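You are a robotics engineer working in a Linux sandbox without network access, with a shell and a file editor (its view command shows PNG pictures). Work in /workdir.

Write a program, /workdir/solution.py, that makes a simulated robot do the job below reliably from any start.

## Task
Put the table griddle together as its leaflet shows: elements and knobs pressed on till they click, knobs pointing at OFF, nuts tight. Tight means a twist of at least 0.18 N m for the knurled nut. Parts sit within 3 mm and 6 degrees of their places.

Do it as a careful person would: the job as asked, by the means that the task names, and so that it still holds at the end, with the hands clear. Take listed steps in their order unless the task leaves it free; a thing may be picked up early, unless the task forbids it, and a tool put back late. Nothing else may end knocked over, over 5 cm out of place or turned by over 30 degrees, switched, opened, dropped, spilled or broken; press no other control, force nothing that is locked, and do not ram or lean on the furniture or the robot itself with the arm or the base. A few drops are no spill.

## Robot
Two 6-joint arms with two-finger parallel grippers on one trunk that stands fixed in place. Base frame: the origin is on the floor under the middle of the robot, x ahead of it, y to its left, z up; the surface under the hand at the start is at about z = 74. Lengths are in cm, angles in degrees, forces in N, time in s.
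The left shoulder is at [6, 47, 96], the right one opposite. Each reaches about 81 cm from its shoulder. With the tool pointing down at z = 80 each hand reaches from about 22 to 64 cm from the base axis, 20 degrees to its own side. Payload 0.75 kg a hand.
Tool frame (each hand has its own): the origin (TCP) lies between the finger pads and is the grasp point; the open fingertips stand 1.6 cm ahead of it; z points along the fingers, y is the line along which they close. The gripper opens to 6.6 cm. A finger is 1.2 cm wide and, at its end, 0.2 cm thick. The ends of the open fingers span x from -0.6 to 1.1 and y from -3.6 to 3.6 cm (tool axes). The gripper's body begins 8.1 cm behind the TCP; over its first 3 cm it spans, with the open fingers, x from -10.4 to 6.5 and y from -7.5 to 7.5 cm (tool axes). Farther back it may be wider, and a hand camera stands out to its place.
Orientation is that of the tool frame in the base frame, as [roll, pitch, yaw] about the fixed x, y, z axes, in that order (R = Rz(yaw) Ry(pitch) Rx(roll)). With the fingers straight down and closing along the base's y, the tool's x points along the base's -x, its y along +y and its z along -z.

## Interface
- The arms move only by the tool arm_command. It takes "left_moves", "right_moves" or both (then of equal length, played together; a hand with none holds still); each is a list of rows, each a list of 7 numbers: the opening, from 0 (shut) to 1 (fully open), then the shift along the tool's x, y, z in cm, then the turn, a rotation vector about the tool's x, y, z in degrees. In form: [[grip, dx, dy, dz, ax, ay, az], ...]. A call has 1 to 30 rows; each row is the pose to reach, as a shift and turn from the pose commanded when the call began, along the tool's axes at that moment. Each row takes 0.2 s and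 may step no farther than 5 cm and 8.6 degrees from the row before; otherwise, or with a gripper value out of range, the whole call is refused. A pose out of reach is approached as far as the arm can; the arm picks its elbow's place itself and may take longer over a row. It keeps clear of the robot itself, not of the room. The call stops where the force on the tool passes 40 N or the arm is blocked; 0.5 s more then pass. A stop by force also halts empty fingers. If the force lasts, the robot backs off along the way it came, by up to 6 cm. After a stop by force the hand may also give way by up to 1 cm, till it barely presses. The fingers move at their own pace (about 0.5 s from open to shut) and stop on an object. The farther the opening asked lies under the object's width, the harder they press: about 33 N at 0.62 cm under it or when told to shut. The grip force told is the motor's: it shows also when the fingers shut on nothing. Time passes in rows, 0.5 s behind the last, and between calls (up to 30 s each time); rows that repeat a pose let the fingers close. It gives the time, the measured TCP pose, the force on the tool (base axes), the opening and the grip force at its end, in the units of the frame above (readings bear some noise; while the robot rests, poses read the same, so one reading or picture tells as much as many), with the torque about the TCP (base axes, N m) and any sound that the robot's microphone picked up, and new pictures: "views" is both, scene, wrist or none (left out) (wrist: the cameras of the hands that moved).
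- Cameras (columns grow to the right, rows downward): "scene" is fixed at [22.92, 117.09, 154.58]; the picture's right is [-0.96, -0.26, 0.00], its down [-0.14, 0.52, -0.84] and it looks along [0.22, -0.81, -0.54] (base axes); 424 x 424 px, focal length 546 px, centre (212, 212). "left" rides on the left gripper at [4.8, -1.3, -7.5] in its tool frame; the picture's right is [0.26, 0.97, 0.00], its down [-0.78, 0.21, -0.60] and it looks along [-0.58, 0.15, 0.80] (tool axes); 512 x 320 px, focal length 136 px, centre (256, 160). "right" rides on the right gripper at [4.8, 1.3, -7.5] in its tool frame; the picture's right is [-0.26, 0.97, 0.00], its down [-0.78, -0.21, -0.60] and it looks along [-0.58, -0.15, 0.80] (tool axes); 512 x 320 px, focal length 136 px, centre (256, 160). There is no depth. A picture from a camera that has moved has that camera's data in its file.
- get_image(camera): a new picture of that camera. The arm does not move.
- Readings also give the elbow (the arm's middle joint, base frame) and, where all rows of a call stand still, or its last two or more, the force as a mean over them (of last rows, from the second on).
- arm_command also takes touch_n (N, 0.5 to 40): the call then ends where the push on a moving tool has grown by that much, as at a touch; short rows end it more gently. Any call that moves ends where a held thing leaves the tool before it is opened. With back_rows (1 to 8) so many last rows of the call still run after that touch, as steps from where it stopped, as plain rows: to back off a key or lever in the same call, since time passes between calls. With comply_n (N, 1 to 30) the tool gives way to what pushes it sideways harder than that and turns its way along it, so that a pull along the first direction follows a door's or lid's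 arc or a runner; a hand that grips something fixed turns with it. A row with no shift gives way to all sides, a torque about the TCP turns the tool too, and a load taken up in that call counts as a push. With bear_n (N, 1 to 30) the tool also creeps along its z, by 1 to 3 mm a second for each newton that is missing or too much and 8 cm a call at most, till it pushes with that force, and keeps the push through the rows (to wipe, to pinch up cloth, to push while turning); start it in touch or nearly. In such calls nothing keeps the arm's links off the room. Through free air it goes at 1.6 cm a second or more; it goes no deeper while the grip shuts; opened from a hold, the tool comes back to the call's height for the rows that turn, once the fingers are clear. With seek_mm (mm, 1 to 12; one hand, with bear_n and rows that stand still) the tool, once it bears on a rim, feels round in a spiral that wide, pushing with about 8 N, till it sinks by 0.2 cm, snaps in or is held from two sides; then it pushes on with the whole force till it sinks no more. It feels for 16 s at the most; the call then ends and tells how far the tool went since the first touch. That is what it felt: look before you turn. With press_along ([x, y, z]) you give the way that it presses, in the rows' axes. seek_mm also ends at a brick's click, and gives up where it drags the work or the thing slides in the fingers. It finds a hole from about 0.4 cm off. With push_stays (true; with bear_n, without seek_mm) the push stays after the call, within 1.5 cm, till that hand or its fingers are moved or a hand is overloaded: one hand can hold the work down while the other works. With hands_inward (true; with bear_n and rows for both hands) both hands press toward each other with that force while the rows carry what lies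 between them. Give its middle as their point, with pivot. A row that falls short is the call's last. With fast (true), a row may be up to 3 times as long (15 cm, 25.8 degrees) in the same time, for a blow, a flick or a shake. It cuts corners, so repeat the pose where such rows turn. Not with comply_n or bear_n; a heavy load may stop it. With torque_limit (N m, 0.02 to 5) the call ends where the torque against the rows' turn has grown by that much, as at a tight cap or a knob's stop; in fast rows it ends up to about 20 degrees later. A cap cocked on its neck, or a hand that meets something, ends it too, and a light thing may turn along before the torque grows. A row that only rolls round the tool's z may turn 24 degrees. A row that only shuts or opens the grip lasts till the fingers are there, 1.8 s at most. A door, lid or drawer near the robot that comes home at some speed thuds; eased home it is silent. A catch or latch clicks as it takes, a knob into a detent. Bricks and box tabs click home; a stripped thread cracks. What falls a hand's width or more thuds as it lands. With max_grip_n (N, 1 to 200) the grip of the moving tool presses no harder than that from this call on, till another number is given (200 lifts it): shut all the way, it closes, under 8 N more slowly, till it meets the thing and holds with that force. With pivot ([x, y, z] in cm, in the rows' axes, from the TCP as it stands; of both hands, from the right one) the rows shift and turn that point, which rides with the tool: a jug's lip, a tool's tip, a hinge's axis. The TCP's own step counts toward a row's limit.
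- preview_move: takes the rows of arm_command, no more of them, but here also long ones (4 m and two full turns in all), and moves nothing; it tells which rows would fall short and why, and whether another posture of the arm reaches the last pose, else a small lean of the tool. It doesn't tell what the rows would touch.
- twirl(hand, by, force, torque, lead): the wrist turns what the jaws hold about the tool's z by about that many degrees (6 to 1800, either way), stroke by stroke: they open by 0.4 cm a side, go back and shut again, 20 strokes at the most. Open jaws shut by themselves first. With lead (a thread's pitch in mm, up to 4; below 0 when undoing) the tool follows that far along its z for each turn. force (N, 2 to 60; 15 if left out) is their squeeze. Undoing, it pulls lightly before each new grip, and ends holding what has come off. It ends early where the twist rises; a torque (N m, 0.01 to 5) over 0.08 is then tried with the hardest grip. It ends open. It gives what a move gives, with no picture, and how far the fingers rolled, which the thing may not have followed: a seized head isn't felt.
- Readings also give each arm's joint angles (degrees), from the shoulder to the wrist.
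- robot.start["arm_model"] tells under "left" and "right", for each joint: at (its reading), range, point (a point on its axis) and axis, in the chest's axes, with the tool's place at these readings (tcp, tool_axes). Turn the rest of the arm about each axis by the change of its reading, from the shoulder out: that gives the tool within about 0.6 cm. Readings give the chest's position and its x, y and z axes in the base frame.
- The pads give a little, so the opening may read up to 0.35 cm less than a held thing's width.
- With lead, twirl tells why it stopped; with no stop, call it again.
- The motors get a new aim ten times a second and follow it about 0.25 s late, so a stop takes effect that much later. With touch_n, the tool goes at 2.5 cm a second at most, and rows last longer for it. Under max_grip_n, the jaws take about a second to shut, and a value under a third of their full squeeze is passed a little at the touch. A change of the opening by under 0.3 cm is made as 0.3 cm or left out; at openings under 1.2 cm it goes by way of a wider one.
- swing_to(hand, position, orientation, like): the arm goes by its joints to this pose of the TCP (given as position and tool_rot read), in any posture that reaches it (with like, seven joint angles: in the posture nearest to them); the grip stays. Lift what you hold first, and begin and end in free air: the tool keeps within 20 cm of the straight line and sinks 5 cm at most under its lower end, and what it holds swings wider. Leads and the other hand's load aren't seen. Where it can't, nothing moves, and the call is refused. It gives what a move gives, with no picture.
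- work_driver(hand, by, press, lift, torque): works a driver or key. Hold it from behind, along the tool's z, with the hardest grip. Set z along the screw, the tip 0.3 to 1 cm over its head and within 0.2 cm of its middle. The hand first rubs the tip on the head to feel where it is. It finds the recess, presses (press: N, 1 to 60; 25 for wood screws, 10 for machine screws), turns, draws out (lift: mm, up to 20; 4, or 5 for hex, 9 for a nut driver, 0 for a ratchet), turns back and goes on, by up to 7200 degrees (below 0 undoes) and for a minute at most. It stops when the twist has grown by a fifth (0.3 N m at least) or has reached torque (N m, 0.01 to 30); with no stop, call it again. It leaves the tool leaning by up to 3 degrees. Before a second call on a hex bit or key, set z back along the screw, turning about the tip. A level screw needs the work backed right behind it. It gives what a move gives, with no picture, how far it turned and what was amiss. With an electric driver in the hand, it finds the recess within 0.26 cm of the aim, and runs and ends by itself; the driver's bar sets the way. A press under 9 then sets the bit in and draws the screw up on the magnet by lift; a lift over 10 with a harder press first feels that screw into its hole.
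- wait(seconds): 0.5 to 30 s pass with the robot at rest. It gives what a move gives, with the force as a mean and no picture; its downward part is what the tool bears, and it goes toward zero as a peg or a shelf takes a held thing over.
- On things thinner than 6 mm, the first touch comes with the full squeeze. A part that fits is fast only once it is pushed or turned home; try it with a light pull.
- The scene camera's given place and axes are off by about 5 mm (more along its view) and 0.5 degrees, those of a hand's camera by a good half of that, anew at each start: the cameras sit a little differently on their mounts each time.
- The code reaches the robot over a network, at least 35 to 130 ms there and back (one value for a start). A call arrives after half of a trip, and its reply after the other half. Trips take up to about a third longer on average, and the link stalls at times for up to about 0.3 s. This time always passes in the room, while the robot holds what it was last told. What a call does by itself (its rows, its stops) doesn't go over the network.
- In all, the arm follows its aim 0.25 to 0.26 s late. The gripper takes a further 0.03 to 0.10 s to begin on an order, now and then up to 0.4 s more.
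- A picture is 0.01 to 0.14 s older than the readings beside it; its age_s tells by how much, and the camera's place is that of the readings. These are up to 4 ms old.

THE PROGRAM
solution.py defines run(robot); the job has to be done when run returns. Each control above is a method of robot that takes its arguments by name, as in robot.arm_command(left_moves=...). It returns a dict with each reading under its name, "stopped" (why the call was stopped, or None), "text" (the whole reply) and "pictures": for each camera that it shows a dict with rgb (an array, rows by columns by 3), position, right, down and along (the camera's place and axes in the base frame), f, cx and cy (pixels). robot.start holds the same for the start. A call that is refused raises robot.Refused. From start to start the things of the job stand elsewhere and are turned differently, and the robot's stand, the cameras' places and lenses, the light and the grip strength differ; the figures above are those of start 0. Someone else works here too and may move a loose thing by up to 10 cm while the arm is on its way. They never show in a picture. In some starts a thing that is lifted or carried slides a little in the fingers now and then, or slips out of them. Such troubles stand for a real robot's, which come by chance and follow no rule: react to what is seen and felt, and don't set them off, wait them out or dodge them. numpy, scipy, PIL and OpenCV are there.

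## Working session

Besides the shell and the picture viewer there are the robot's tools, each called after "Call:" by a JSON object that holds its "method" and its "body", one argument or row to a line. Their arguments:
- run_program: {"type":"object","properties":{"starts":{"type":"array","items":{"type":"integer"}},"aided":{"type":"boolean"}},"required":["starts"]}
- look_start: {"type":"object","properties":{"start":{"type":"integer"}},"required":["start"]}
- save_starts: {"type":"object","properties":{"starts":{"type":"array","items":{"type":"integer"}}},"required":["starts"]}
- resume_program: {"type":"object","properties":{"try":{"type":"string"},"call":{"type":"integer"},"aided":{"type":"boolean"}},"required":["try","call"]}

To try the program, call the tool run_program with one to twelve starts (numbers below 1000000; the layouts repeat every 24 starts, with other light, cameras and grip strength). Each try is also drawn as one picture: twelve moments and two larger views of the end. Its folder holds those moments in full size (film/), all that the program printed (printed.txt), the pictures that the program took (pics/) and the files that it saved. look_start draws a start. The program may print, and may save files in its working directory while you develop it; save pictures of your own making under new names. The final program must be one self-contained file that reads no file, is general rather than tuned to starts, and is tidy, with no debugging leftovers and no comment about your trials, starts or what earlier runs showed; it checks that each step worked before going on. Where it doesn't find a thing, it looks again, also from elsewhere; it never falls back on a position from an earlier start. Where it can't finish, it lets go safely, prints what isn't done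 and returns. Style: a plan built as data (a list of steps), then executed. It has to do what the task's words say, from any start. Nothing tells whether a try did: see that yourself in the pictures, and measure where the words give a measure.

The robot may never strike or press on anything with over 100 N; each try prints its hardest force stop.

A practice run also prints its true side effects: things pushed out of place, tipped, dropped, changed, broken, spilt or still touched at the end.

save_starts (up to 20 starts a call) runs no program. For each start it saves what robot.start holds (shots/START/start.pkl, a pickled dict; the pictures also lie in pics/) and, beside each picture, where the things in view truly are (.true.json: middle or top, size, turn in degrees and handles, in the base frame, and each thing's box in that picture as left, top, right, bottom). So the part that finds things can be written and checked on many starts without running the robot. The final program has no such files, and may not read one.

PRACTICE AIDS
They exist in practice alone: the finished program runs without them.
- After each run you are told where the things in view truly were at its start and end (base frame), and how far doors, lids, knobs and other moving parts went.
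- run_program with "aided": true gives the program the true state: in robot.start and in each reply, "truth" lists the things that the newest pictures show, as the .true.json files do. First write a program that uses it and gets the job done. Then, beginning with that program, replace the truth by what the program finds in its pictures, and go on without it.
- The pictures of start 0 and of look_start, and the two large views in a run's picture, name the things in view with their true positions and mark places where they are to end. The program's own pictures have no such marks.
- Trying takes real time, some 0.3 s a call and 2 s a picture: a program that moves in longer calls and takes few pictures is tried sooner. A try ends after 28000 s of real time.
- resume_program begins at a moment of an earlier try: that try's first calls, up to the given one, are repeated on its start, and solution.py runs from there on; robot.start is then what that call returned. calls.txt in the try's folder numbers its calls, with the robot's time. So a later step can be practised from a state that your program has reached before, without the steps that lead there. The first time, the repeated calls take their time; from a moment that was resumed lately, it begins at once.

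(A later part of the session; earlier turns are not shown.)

View /workdir/v/a.png

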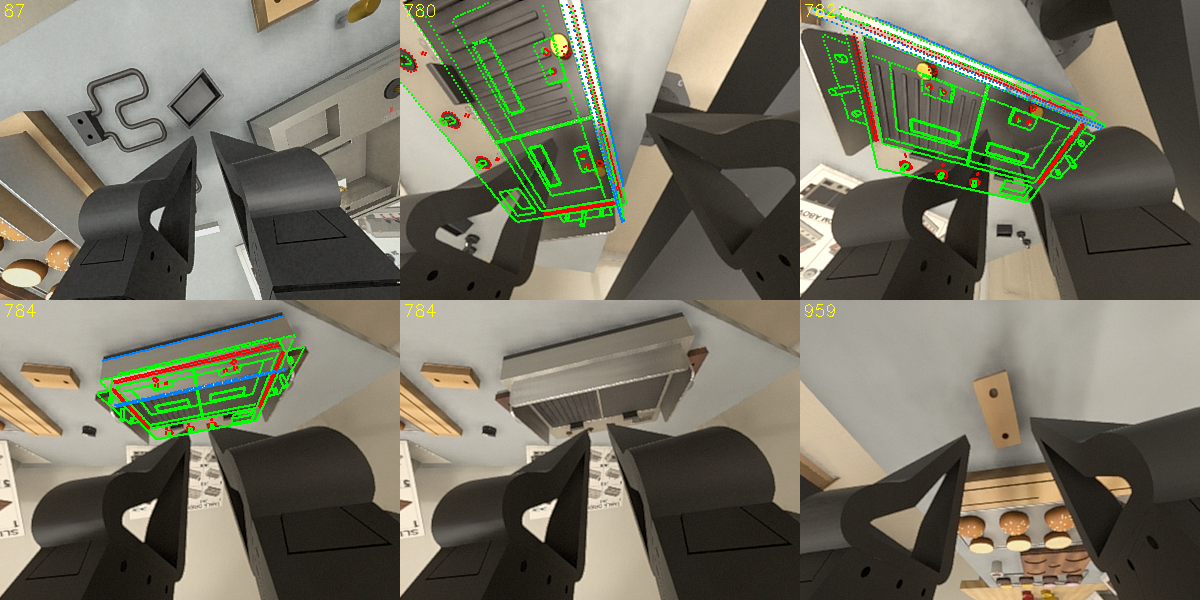

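```bash
cd /workdir/dev; ls; wc -l src/*.py; ls /workdir/runs | tail -30
```

```text
aims.py
ba0.py
base0.py
basefit.py
bf0.pkl
bf1.pkl
bf2.pkl
bf2.py
bf3.py
build.py
cams0.pkl
cams1.pkl
checks.py
data.py
det.py
det2.py
det3.py
det4.py
det_24.pkl
det_6.pkl
e.py
e1.py
ed.py
ends.py
err1.py
err2.py
film.py
fing.pkl
fing.py
fing2.pkl
fing2.py
fr1.py
fr2.py
fr3.py
gba.py
kin0.py
lag.npy
lagfit.py
lg.sh
lib.py
lint.py
mkworlds.py
o1
o2
parts2.py
parts_ba.py
path.py
pba.py
pecks.py
pk.py
plantest.py
pt.sh
pushsim.py
rack_ba.py
rec.py
refit.py
show.py
sl.py
src
src_bak1
src_bak2
src_bak3
src_bak4
src_bak5
src_bak6
src_bak7
st1.py
st2.py
st3.py
stats.py
t.py
t1.py
t10.py
t11.py
t12.py
t13.py
t2.py
t3.py
t3b.py
t4.py
t5.py
t6.py
t7.py
t8.py
t9.py
t_a.py
tr.sh
w
where.py
x_block.py
x_body.py
x_dith.py
x_fix.py
x_nut.py
x_s.py
x_servo.py
x_stair.py
x_survey.py
x_under.py
   111 src/a_geometry.py
   113 src/b_shape.py
    67 src/c_hand.py
   162 src/c_parts.py
   353 src/d_vision.py
   111 src/e_kinematics.py
   286 src/f_arm.py
   144 src/g_kinds.py
   270 src/h_world.py
   224 src/i_planner.py
   238 src/j_survey.py
   353 src/k_skills.py
   525 src/l_fitter.py
    56 src/m_plan.py
  3013 total
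046_start121
046_start122
046_start123
046_start124
047_start114
048_start125
048_start126
048_start127
048_start128
048_start129
048_start130
048_start131
048_start132
048_start133
048_start134
048_start135
048_start136
049_start135
050_start137
050_start138
050_start139
050_start140
050_start141
050_start142
050_start143
050_start144
050_start145
050_start146
050_start147
050_start148
```

```bash
cd /workdir/dev; cat src/l_fitter.py
```

```text
NUT_TORQUE, NUT_LEAD = 0.28, 1.0


class Fitter(Handler):
    """Slides the base, and fits the parts to it."""

    def goal(self, name, seat, base_pose=None):
        base = self.world.base if base_pose is None else Thing("base", base_pose)
        return Goal(self.arms, KINDS[name], base.pose @ seat, Relief([base] + self.world.fitted))

    def best_hold(self, arm, bites, poses):
        """The grip on the base that suits an arm best at all of some poses, with the base in view if possible."""
        grips = Kind(None, bites=bites, lean=42).grips()
        costs = grip_costs(arm, poses, grips).sum(axis=0) + [
            grip.cost + 1.5 * (inverse(grip.pose)[0, 3] > 8) for grip in grips]
        tools = self.world.base.pose @ np.array([grip.pose for grip in grips])
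        costs[self.world.relief().depth(tools, BODY_POINTS, 1.0) > -0.5] = np.inf
        note(2, "hold", arm.hand, costs.min(), carry(grips[costs.argmin()].pose, BITE), 180 - tilt_of(grips[costs.argmin()].pose))  #D
        return grips[costs.argmin()] if np.isfinite(costs.min()) else None

    def lay_hands(self, grips):
        """Brings the open hands to their grips on the base."""
        base = self.world.base
        for arm in self.arms:
            self.park(arm)
        for arm, grip in grips.items():
            arm.opening = grip.opening
        play_together({arm: arm.track(*self.route(arm, raised(base.pose @ grip.pose, 5), OPEN))
                       for arm, grip in grips.items()})
        pictures = {arm: arm.picture() for arm in grips}
        if not any(self.shows(picture, base, ROUGH) for picture in pictures.values()):
            raise Missing(base)
        for arm, grip in grips.items():
            self.shows(pictures[arm], base, ROUGH)
            arm.approach(raised(base.pose @ grip.pose, 3))
            arm.approach(base.pose @ grip.pose, clear=2.5)

    def slide(self, arms, end, push, squeeze):
        """Slides the base. A hand pushes harder the farther it stays behind, and lifts if it bears down.

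        Squeeze is the force with which it also presses away from its shoulder.
        """
        base = self.world.base
        start = flat_pose(*base.pose[:3, 3], yaw_of(base.pose))
        holds = [inverse(start) @ arm.pose for arm in arms]
        points = np.array([arm.pose[:3, 3] for arm in arms])
        ways = unit((carry(end @ inverse(start), points) - points) * LEVEL)
        outward = unit((points - [SHOULDERS[arm.hand] for arm in arms]) * LEVEL)
        forces = push * ways + squeeze * np.cross(ways, np.cross(outward, ways))
        path, pace, halts, errors = [start] + slide_path(start, end, 0.6), 1, 0, 0 * ways
        while halts < 12:
            path = path[pace:] or path[-1:]
            tracks = {}
            for arm, hold, force, error in zip(arms, holds, forces, errors):
                force[:2] /= max(1, abs(arm.lean(force)[0]) / WAIST_STRAIN, norm(force[:2]) / 20)
                aim = (arm.joints_at(path[0] @ hold) - arm.lags.mean(axis=0)
                       + arm.lean(force + 14 * min(error[2] + 0.6, 0) * UP))
                aim[0] = np.clip(aim[0], arm.joints[0] - WAIST_STRAIN, arm.joints[0] + WAIST_STRAIN)
                tracks[arm] = np.linspace(arm.aim, np.clip(aim, JOINT_LOW, JOINT_HIGH), 5)[1:]
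            play_together(tracks)
            errors = np.array([arm.error(path[0] @ hold, BITE)[:3] for arm, hold in zip(arms, holds)])
            lags, loads = (errors * ways).sum(axis=1, keepdims=True), np.array([arm.force for arm in arms])
            note(2, "slide", len(path), *[np.r_[e, f.round(1), arm.force.round()] for arm, e, f in zip(arms, errors, forces)])  #D
            self.world.put(base, shift(*-errors.mean(axis=0) * LEVEL) @ path[0])
            if len(path) == 1 and lags.max() < 0.6:
                break
            aside = (errors * LEVEL - lags * ways).mean(axis=0) * (len(arms) - 1)
            efforts = np.linalg.norm(loads, axis=1, keepdims=True)
            excess = np.maximum(efforts - 29, 0)
            pace = sum(lags.max() < lag and efforts.max() < effort for lag, effort in ((1.2, 32), (0.3, 20)))
            halts += pace == 0 or len(path) == 1
            forces = forces + (1.8 * lags + 0.25 * excess.sum() - 0.6 * excess) * ways + 1.8 * aside
            forces[:, 2] = np.clip(forces[:, 2] + 0.3 * loads[:, 2], 0, 12)

    def leave_base(self, arms):
        """Takes the hands off the base and looks where it stands."""
        play_together({arm: np.linspace(arm.aim, arm.joints - arm.lags.mean(axis=0), 4)[1:] for arm in arms})
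        for arm in arms:
            arm.opening = arm.width + 1.2
        play_together({arm: [arm.aim] * 2 for arm in arms})
        play_together({arm: arm.track(raised(arm.pose, 5), speed=6) for arm in arms})
        picture = arms[0].picture()
        for arm in arms:
            self.park(arm)
        if not self.shows(picture, self.world.base, ROUGH * 2):
            self.find_again(self.world.base)
        note(0, "base moved", self.world.base.pose[:3, 3], yaw_of(self.world.base.pose))  #D

    def holds_toward(self, bites, end):
        """The grips at some bites on the base that take it farthest toward a pose, and how far."""
        start = self.world.base.pose
        for farthest in slide_path(start, end, 1.0)[::-1]:
            grips = {arm: self.best_hold(arm, bites[arm], [start, farthest]) for arm in bites}
            if all(grips.values()):
                return grips, farthest
        return {}, start

    def move_base(self, bites, end, take_hold, push, squeeze):
        """Lays hands on the base and slides it as far toward a pose as they reach, if they do at all."""
        grips, farthest = self.holds_toward(bites, end)
        if not grips:
            return False
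        try:
            self.lay_hands(grips)
            take_hold()
            self.slide(list(bites), farthest, push, squeeze)
        except Trouble as trouble:
            print("Trying again:", trouble)
            note(0, "TROUBLE", trouble)  #D
        self.leave_base(list(bites))
        return True

    def base_is_at(self, pose, tolerance):
        error = to_twist(inverse(pose) @ self.world.base.pose)
        return norm(error[:2]) + abs(error[5]) * RAD * 10 < tolerance

    def clear_lane(self, end, then, seats):
        """Moves aside what lies in the base's way to a pose, keeping a later pose free too."""
        world = self.world
        ghosts = [Thing("base", pose) for pose in slide_path(world.base.pose, end) + [then]]
        ranks = {thing: sum(other.pose[1, 3] < thing.pose[1, 3] for other in world.loose(thing.name))
                 for thing in world.things}

        def next_in_the_way():
            options = []
            for thing in in_the_way(world, end):
                own = [seat.pose for seat in seats if seat.name == thing.name]
                own.sort(key=lambda pose: (end @ pose)[1, 3])
                if thing.name == "pin block":
                    goal = Goal(self.arms, thing.kind, thing.pose if thing.home is None else thing.home, Relief([]))
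                elif own and thing.kind.fixing != "slot":
                    goal = self.goal(thing.name, own[ranks[thing]], end)
                else:
                    raise Impasse(f"the {thing.name} is in the base's way")
                options.append((thing, choose_hop(self.arms, world, thing, goal, ghosts)))
                if options[-1][1].cost < HOP_COST + 6:
                    break
            note(1, "clear", [(t.name, round(float(c.cost), 1)) for t, c in options])  #D
            thing, choice = min(options, key=lambda option: option[1].cost, default=(None, None))
            if thing and not choice.arm:
                raise Impasse(f"the {thing.name} can't be moved out of the base's way")
            return thing, choice

        for _ in range(len(world.things)):
            if not in_the_way(world, end):
                self.review(end[:3, 3])
            if not in_the_way(world, end):
                return
            self.persist(lambda thing, choice: not thing or self.hop(thing, choice), next_in_the_way)
        raise Impasse("the base's way does not get clear")

    def draw_to(self, end, then, seats):
        """Clears a lane, and draws the base to a pose by its side walls."""
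        base = self.world.base
        wall = 13.35 * np.sign(base.pose[1, 0])

        def take_hold():
            for arm in self.arms:
                arm.grip(0)
                if abs(arm.width - 1.5) > 0.5:
                    raise Trouble("the fingers missed the base's wall")

        if not np.allclose(end, base.pose):
            self.clear_lane(end, then, seats)
            if base.home is None:
                base.home = base.pose
        for _ in range(5):
            if self.base_is_at(end, 1.6):
                return
            self.move_base({arm: [(wall * arm.side, y, 4.75, 90, 1.5, 0) for y in (-1.2, 0.3, 4.2)]
                            for arm in self.arms}, end, take_hold, 6.5, 0.0)
        raise Impasse("the base did not slide to its place")

    def work_pose(self, stages):
        """Where the base has to stand for the first stage, as a rehearsal shows, and where for the last."""
        self.world.settle()
        for end, then in itertools.islice(work_poses(self.arms, self.world, stages), 2 + 2 * len(stages)):
            with suppress(Impasse):
                Rehearsal(self).go_through(end, then, stages)
                return end, then
        raise Impasse("there is no place for the base at which the arms reach all of it")

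    def draw_base(self, stages):
        self.draw_to(*self.work_pose(stages), sum(stages, []))

    def push_base(self, arms, edge, end, push, squeeze):
        """Pushes the base by the corners of its near edge (1) or far edge (-1), each hand on its own side."""
        base = self.world.base
        facing = np.sign(base.pose[1, 0])

        def take_hold():
            play_together({arm: arm.track(shift(*base.pose[:3, :3] @ (arm.side, edge, 0) * -0.6 * facing) @ arm.pose,
                                          speed=2) for arm in arms})

        near = set(in_the_way(self.world, base.pose))
        ends = [pose for pose in slide_path(base.pose, end, 1.0) if near >= set(in_the_way(self.world, pose))]
        bites = {arm: [(14.4 * arm.side * facing, 10.15 * edge * facing, 3.8, 45 * arm.side * edge, 1.7, 0)]
                 for arm in arms}
        return bool(ends) and self.move_base(bites, ends[-1], take_hold, push, squeeze)

    def return_base(self):
        """Pushes the base back, steering it so that both hands share the load.

        Where it stands askew, the end that is ahead is first drawn level with the other.
        """
        base = self.world.base
        facing = np.sign(base.pose[1, 0])
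        for attempt in range(0 if base.home is None else 6):
            way = (base.home - base.pose)[:3, 3] * LEVEL
            now, then = (yaw_of(pose) - 90 * facing for pose in (base.pose, base.home))
            bearing, most = np.arctan2(way[1], way[0]) / RAD, 18 - 3 * attempt
            swing = then + np.clip(bearing - then, -24, 24) / 2 - now
            course = turn(z=np.clip(bearing, now + swing / 2 - most, now + swing / 2 + most))[:3, 0]
            if way @ course < 2.5:
                return
            arm, askew = self.arms[int(now > 0)], abs(now) > 12 and swing * np.sign(now) < -8 and way[0] > 6
            pivot = shift(-12 * arm.side * facing)
            level = base.pose @ pivot @ turn(z=3 * np.sign(now) - now) @ inverse(pivot)
            if not (askew and attempt % 2 == 0 and self.push_base([arm], -1, level, 9.0, 0.0)):
                self.push_base(self.arms, 1, shift(*course * (way @ course)) @ base.pose @ turn(z=swing), 9.0, 3.0)

    def return_block(self):
        """Takes the pin block back to where it stood, or just short of the base."""
        block = self.world.named("pin block")[0]
        if block.home is not None:
            relief, outline = self.world.relief(block), block.kind.shape.samples[:, :3]
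            steps = sorted(itertools.product(range(-3, 4), repeat=2), key=norm)
            spots = [shift(*step) @ block.home for step in steps if norm(step) < 3.3]
            spots = [spot for margin in (2.0, 1.0) for spot in spots if relief.depth(spot, outline, margin) < 0.05
                     and self.world.in_work_area(spot[:3, 3], 1.0)]
            if not spots:
                raise Impasse("the pin block's place is not free")
            self.bring([block], lambda: Goal(self.arms, block.kind, spots[0], relief, [0]),
                       lambda arm, twin: self.set_down(arm, spots[0] @ twin))

    def line_up(self, arm, seat, doubt, knocked=False):
        """Looks at the base and the load; returns the tool's pose with the load on its seat."""
        picture = arm.picture()
        self.measure_load(arm, picture, knocked)
        self.measure(picture, self.world.base, doubt)
        goal = self.world.base.pose @ seat @ inverse(arm.held)
        if arm.margin(goal) < -1:
            raise Trouble(f"the {arm.load.name} is held so that its seat is out of reach")
        return goal

    def feel_in(self, arm, seat):
        """Sets the load on its seat's mouth again and again, in a spiral, until it goes in.

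        The tool also sinks where the load gives way between the fingers, so a doubtful case is looked at.
        """
        def is_in():
            x, y, z = (arm.pose @ arm.held - base.pose @ seat)[:3, 3]
            return kind.entry - z > enough and np.hypot(x, y) < 0.22 + radius + 0.12 * (sunk > deep)

        base, kind, drift, sunk = self.world.base, arm.load.kind, np.zeros(3), 0
        deep = 0.9 * kind.probe
        self.travel(arm, raised(base.pose @ seat, max(kind.entry, DECK - seat[2, 3]) + 2) @ inverse(arm.held))
        goal = self.line_up(arm, seat, ROUGH * 0.5)
        for attempt in range(20):
            if attempt % 5 == 0 or sunk > 0.42 * kind.probe:
                arm.approach(raised(goal, kind.entry + kind.hover), arm.held[:3, 3], 0.3)
                goal = self.line_up(arm, seat, FINE, attempt > 0)
            point, radius = arm.held[:3, 3], 0.9 * kind.play * np.sqrt(attempt)
            if norm(arm.error(goal, point)[3:]) > 8:
                arm.move(raised(goal, kind.entry + 1.2), speed=6)
            offset = radius * np.array([np.cos(2.4 * attempt), np.sin(2.4 * attempt), 0])
            arm.approach(shift(*(offset + drift)) @ raised(goal, kind.entry), point, 0.3, kind.probe)
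            error = -arm.error(goal, point)
            sunk, enough = kind.entry - error[2], min(max(kind.bed - 0.02 * attempt, 0.33 - 0.006 * attempt),
                                                      kind.entry - kind.drop(inverse(arm.held)) - 0.1)
            note(1, "peck", attempt, "offset", offset[:2], "at", error, "sunk", sunk, "of", enough)  #D
            if is_in() and attempt and sunk < min(deep, kind.entry - 0.3):
                self.measure_load(arm, arm.picture(), True)
                note(1, "second look", is_in(), (arm.pose @ arm.held - base.pose @ seat)[:3, 3])  #D
            if arm.clicked or is_in():
                return base.pose @ seat @ inverse(arm.held)
            drift += 0.4 * (offset - error[:3]) * LEVEL
        raise Trouble(f"the {arm.load.name} did not go in")

    def slot_in(self, arm, seat):
        """Lowers a sheet corner first, weaving to find the groove, and slides it to the groove's end.

        Where it misses the groove, the rim turns it level; then the other corner has its turn.
        """
        entry, half = arm.load.kind.entry, arm.load.kind.shape.samples[:, 0].max()
        self.travel(arm, raised(self.world.base.pose @ seat, entry + 2) @ inverse(arm.held))
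        goal = self.line_up(arm, seat, ROUGH * 0.5)
        along, across, _ = (self.world.base.pose @ seat)[:3, :3].T
        pivot = shift(*carry(goal, BITE))
        tilted = {end: pivot @ turn(*end * across / half / RAD) @ inverse(pivot) @ goal for end in (-1, 1)}
        first = max(tilted, key=lambda end: arm.margin(tilted[end]))
        for attempt in range(8):
            end, pose = (-first, goal) if attempt % 2 else (first, tilted[first])
            dip = 1 - end * carry(inverse(arm.held), BITE)[0] / half
            lead, weave = end * along * (1 + 0.12 * attempt), across * (0.3 + 0.04 * attempt) * (-1) ** (attempt // 2)
            arm.approach(shift(*-lead) @ raised(pose, entry + dip), clear=0.5, beyond=0.15)
            arm.play(arm.aims_for([
                arm.joints + arm.steps(arm.held[:3, 3], weave * np.sin(8 * part) * min(2 - 1.4 * part, 1) - part * UP)
                for part in np.linspace(0, dip + 0.25, 31)[1:]]))
            note(1, "weave", attempt, -arm.error(goal, BITE)[:3] @ np.c_[along * end, across, UP], arm.force)  #D
            arm.move(*(shift(*part * lead) @ raised(pose, entry - 0.35) for part in (-0.8, 1.2)), speed=1.2)
            note(1, "slid", attempt, -arm.error(goal, BITE)[:3] @ np.c_[along * end, across, UP], arm.force)  #D
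            arm.move(shift(*0.6 * lead) @ raised(pose, entry - 0.9), raised(pose, -0.25), speed=1.2)
            note(1, "slot", attempt, -arm.error(goal, BITE)[:3] @ np.c_[along * end, across, UP], arm.force)  #D
            if -arm.error(goal, BITE)[2] < 0.35 + 0.08 * attempt:
                arm.bear(6)
                arm.sway(2)
                note(1, "slot end", -arm.error(goal, BITE)[:3] @ np.c_[along * end, across, UP], arm.force)  #D
                arm.held = inverse(arm.pose) @ self.world.base.pose @ seat
                return
        raise Trouble(f"the {arm.load.name} did not go in")

    def sink(self, arm, goal):
        """Lowers the load from its seat's mouth to the bottom, and sways it so that it settles."""
        kind, axes = arm.load.kind, arm.load.pose[:3, :3]
        point, drop = arm.held[:3, 3], kind.drop(inverse(arm.held))
        left = max(-arm.error(goal, point)[2] - drop, 0)
        arm.ramp(arm.steps(point, -(left + 0.1) * UP), 2 + int(left / 0.25))
        if kind.rub:
            arm.rub(axes @ kind.rub)
            note(1, "rub", -arm.error(goal, point), arm.force)  #D
            arm.bear(6)
        if kind.snug:
            steps = arm.lean(axes @ kind.snug)
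            arm.ramp(steps, 3)
            arm.sway(3)
            note(1, "snug", -arm.error(goal, point), arm.force)  #D
            arm.ramp(-steps, 2)
        for force in (3, 3.5, 5):
            if force > 3:
                arm.bear(3 + force)
            arm.sway(force)
            left = -arm.error(goal, point)[2] - drop
            note(1, "sink", force, -arm.error(goal, point), "drop", drop, arm.force)  #D
            if norm(arm.error(goal, point)[:2]) > 0.3:
                self.measure_load(arm, arm.picture(), True)
                if tilt_of(arm.pose @ arm.held) > 8:
                    raise Trouble(f"the {arm.load.name} has tipped between the fingers")
            if left < 0.2:
                return
        if left > 0.45:
            raise Trouble(f"the {arm.load.name} sticks above its seat")

    def press(self, arm, forces):
        """Presses straight down, harder and harder until it clicks."""
        with suppress(Trouble):
            for force in forces:
                if not arm.clicked:
                    arm.bear(force)
                    note(1, "press", force, carry(arm.pose, BITE), arm.force)  #D

    def pat(self, arm, thing, seat):
        """Presses a part home with the fingertips: until it clicks, or swaying until it lies flat."""
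        base, grips = self.world.base, Kind(None, bites=thing.kind.pats).grips()
        costs = grip_costs(arm, [base.pose @ seat], grips)[0] + [
            grip.cost + norm(to_twist(inverse(arm.pose) @ thing.pose @ grip.pose)[3:]) / 200 for grip in grips]
        grip = grips[costs.argmin()]
        self.travel(arm, raised(base.pose @ seat @ grip.pose, 3), grip.width)
        self.shows(arm.picture(), base, FINE * 4)
        goal = base.pose @ seat @ grip.pose
        arm.approach(raised(goal, 0.4), clear=0.5, beyond=0.6)
        if thing.kind.fixing == "click":
            self.press(arm, (12, 20, 25, 29, 32, 35))
        else:
            for force in (2.5, 3.5, 5, 6, 7):
                arm.bear(3 + force)
                arm.sway(force)
                note(1, "pat", force, -arm.error(goal, BITE), arm.force)  #D
                if -arm.error(goal, BITE)[2] < 0.05 * force:
                    break
        self.let_go(arm, 0)
        if thing.kind.fixing == "click" and not arm.clicked:
            raise Trouble(f"the {thing.name} did not click")

    def wind_back(self, arm, hold, roll):
        """Opens the fingers around the nut, and rolls the wrist back for a stroke."""
        base = self.world.base
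        arm.grip(4.0)
        if norm(arm.error(base.pose @ hold, UP)[:3] * (1, 1, 1.4)) > 0.43 or not arm.aim_known:
            self.let_go(arm, 0)
            arm.fix_aim()
            arm.move(raised(base.pose @ hold, 2.5))
            self.measure(arm.picture(), base, ROUGH * 0.5)
            arm.arrive(base.pose @ hold, 1.5)
            arm.relax()
        arm.ramp(ROLL * (roll - arm.aim[5]), 14)

    def spin(self, arm, hold):
        """Runs the nut down by one long stroke in a light grip; returns whether it ran freely."""
        self.wind_back(arm, hold, -155)
        arm.grip(2.2)
        with suppress(Trouble):
            arm.ramp(ROLL * 310, 20, torque_limit=NUT_TORQUE / 2)
        note(1, "spin", -arm.error(self.world.base.pose @ hold, UP)[:3], arm.width, arm.joints[5], (arm.aim - arm.joints)[5])  #D
        return arm.aim_known

    def tighten(self, arm, hold):
        """Turns the nut in a hard grip; returns whether it took the full twist and hardly moved."""
        self.wind_back(arm, hold, -60)
        reply = self.robot.twirl(hand=arm.hand, by=90, force=60, torque=NUT_TORQUE, lead=NUT_LEAD)
        arm.read(reply)
        arm.lose_aim()
        arm.opening = arm.width
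        note(1, "twirl", -arm.error(self.world.base.pose @ hold, UP)[:3], arm.width, reply["fingers rolled"], reply["stopped"])  #D
        return "torque" in (reply["stopped"] or "") and reply["fingers rolled"] < 45

    def screw(self, arm, goal):
        """Spins the nut down and tightens it, with the fingertips well above the base's wall."""
        hold = inverse(self.world.base.pose) @ raised(goal, 0.18)
        arm.relax()
        arm.load.pose, arm.load = arm.pose @ arm.held, None
        for stroke in range(16):
            with suppress(Trouble):
                if (not self.spin(arm, hold) and stroke > 3 or stroke > 7) and self.tighten(arm, hold):
                    return
        raise Impasse("the nut does not get tight")

    def check(self, arm, thing, seat):
        """Looks whether a part that was let go sits on its seat; in doubt, from more sides."""
        base, kind, gains = self.world.base, thing.kind, []
        points = kind.shape.samples[:, :3] * (1 if kind.period else UP)
        arm.grip(OPEN)
        for roll in (None, 0, 80, -80):
            picture = arm.picture() if roll is None else self.view(arm, thing.middle, 15, roll)
            if picture is None or not self.shows(picture, base, FINE * 9):
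                continue
            if not roll or not gains:
                offset, doubt, gains = np.eye(4), ASTRAY, []
            seated = self.world.fit(picture, thing, EXACT, base.pose @ seat)
            astray = self.world.fit(picture, thing, doubt, base.pose @ seat @ offset)
            offset, doubt = inverse(base.pose @ seat) @ picture.pose @ astray.pose, astray.covariance + EXACT
            thing.pose = base.pose @ seat @ offset
            gains.append(astray.quality - seated.quality)
            gaps = carry(offset, points) - points
            gaps[:, 2] *= np.where(gaps[:, 2] > 0, 0.6, 0.4)
            near = np.linalg.norm(gaps, axis=1).max() < kind.leeway + 0.05 * min(thing.refits, 2)
            middle = points.mean(axis=0)  #D
            note(0, "CHECK", thing.name, "seated", seated.quality, "astray", astray.quality, "share", seated.share, carry(offset, middle) - middle, to_twist(offset)[3:], near)  #D
            keep("fit", n=picture.n, name=thing.name, pose=astray.pose)  #D
            if seated.quality > kind.sure - 0.12 and (near or len(gains) > bool(kind.rub) and np.mean(gains) < 0.03):
                thing.pose, thing.seat = base.pose @ seat, seat
                return
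        thing.refits += 1
        trouble = Impasse if kind.fixing in ("click", "screw") else Askew if thing in self.world.plates else Trouble
        raise trouble(f"the {thing.name} does not sit right")

    def check_ends(self, thing, seat):
        """Looks at a sheet from the side, to see whether one of its ends rests on the groove's rim."""
        base, length = self.world.base, np.ptp(thing.kind.shape.samples[:, 0])
        perched = []
        for arm in self.nearest_first(thing.middle):
            picture = self.side_view(arm, thing, 35)
            if picture and self.shows(picture, base, FINE * 9):
                fit = self.world.fit(picture, thing, PERCHED, base.pose @ seat)
                offset = inverse(base.pose @ seat) @ picture.pose @ fit.pose
                note(0, "CHECK ENDS", thing.name, arm.hand, fit.quality, fit.share, to_twist(offset))  #D
                keep("fit", n=picture.n, name=thing.name, pose=fit.pose)  #D
                if abs(offset[2, 0]) * length < 0.7:
                    return
                perched.append((fit.quality, offset))
        if perched:
            thing.pose = base.pose @ seat @ max(perched, key=lambda entry: entry[0])[1]
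            thing.seat = None
            raise Askew(f"one end of the {thing.name} rests on the rim")

    def fit(self, name, seat):
        """Fits one more part of a kind."""
        def finish(arm, twin):
            thing = arm.load
            if thing.kind.fixing == "slot":
                self.slot_in(arm, seat @ twin)
            elif thing.kind.fixing == "click":
                self.feel_in(arm, seat @ twin)
                self.press(arm, (10, 16, 21, 25))
            else:
                fasten = self.screw if thing.kind.fixing == "screw" else self.sink
                fasten(arm, self.feel_in(arm, seat @ twin))
            self.let_go(arm, 0.6)
            if thing.kind.pats and not arm.clicked:
                self.pat(arm, thing, seat @ twin)
            self.check(arm, thing, seat @ twin)
            if thing.kind.fixing == "slot":
                self.check_ends(thing, seat @ twin)
        self.bring(self.world.loose(name), lambda: self.goal(name, seat), finish)


class Rehearsal(Fitter):
    """Goes through steps on a copy of the world without moving, to see whether they can be done."""

    def __init__(self, fitter):
        self.arms, self.world = fitter.arms, deepcopy(fitter.world)

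    def go_through(self, end, then, stages):
        _quiet.append(1)  #D
        try:  #D
            self._go(end, then, stages)  #D
        except Impasse as impasse:  #D
            _quiet.pop(); note(0, "REHEARSAL fails:", impasse); raise  #D
        _quiet.pop()  #D
    def _go(self, end, then, stages):  #D
        self.draw_to(end, then, sum(stages, []))
        for seat in stages[0]:
            self.fit(seat.name, seat.pose)
        if stages[1:]:
            self.work_pose(stages[1:])

    def review(self, point):
        """Nothing has been moved in a rehearsal."""

    def move_base(self, bites, end, *_):
        self.world.put(self.world.base, self.holds_toward(bites, end)[1])

    def hop(self, thing, choice):
        thing.home, thing.pose = thing.pose, choice.spot
        return True

    def fit(self, name, seat):
        goal = self.goal(name, seat)
        for _ in range(4):
            thing, choice = self.choose(self.world.loose(name), goal)
            if choice.spot is None:
                thing.pose, thing.seat = self.world.base.pose @ seat, seat
                return
            self.hop(thing, choice)
        raise Impasse(f"the {name} does not get to its seat")
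```

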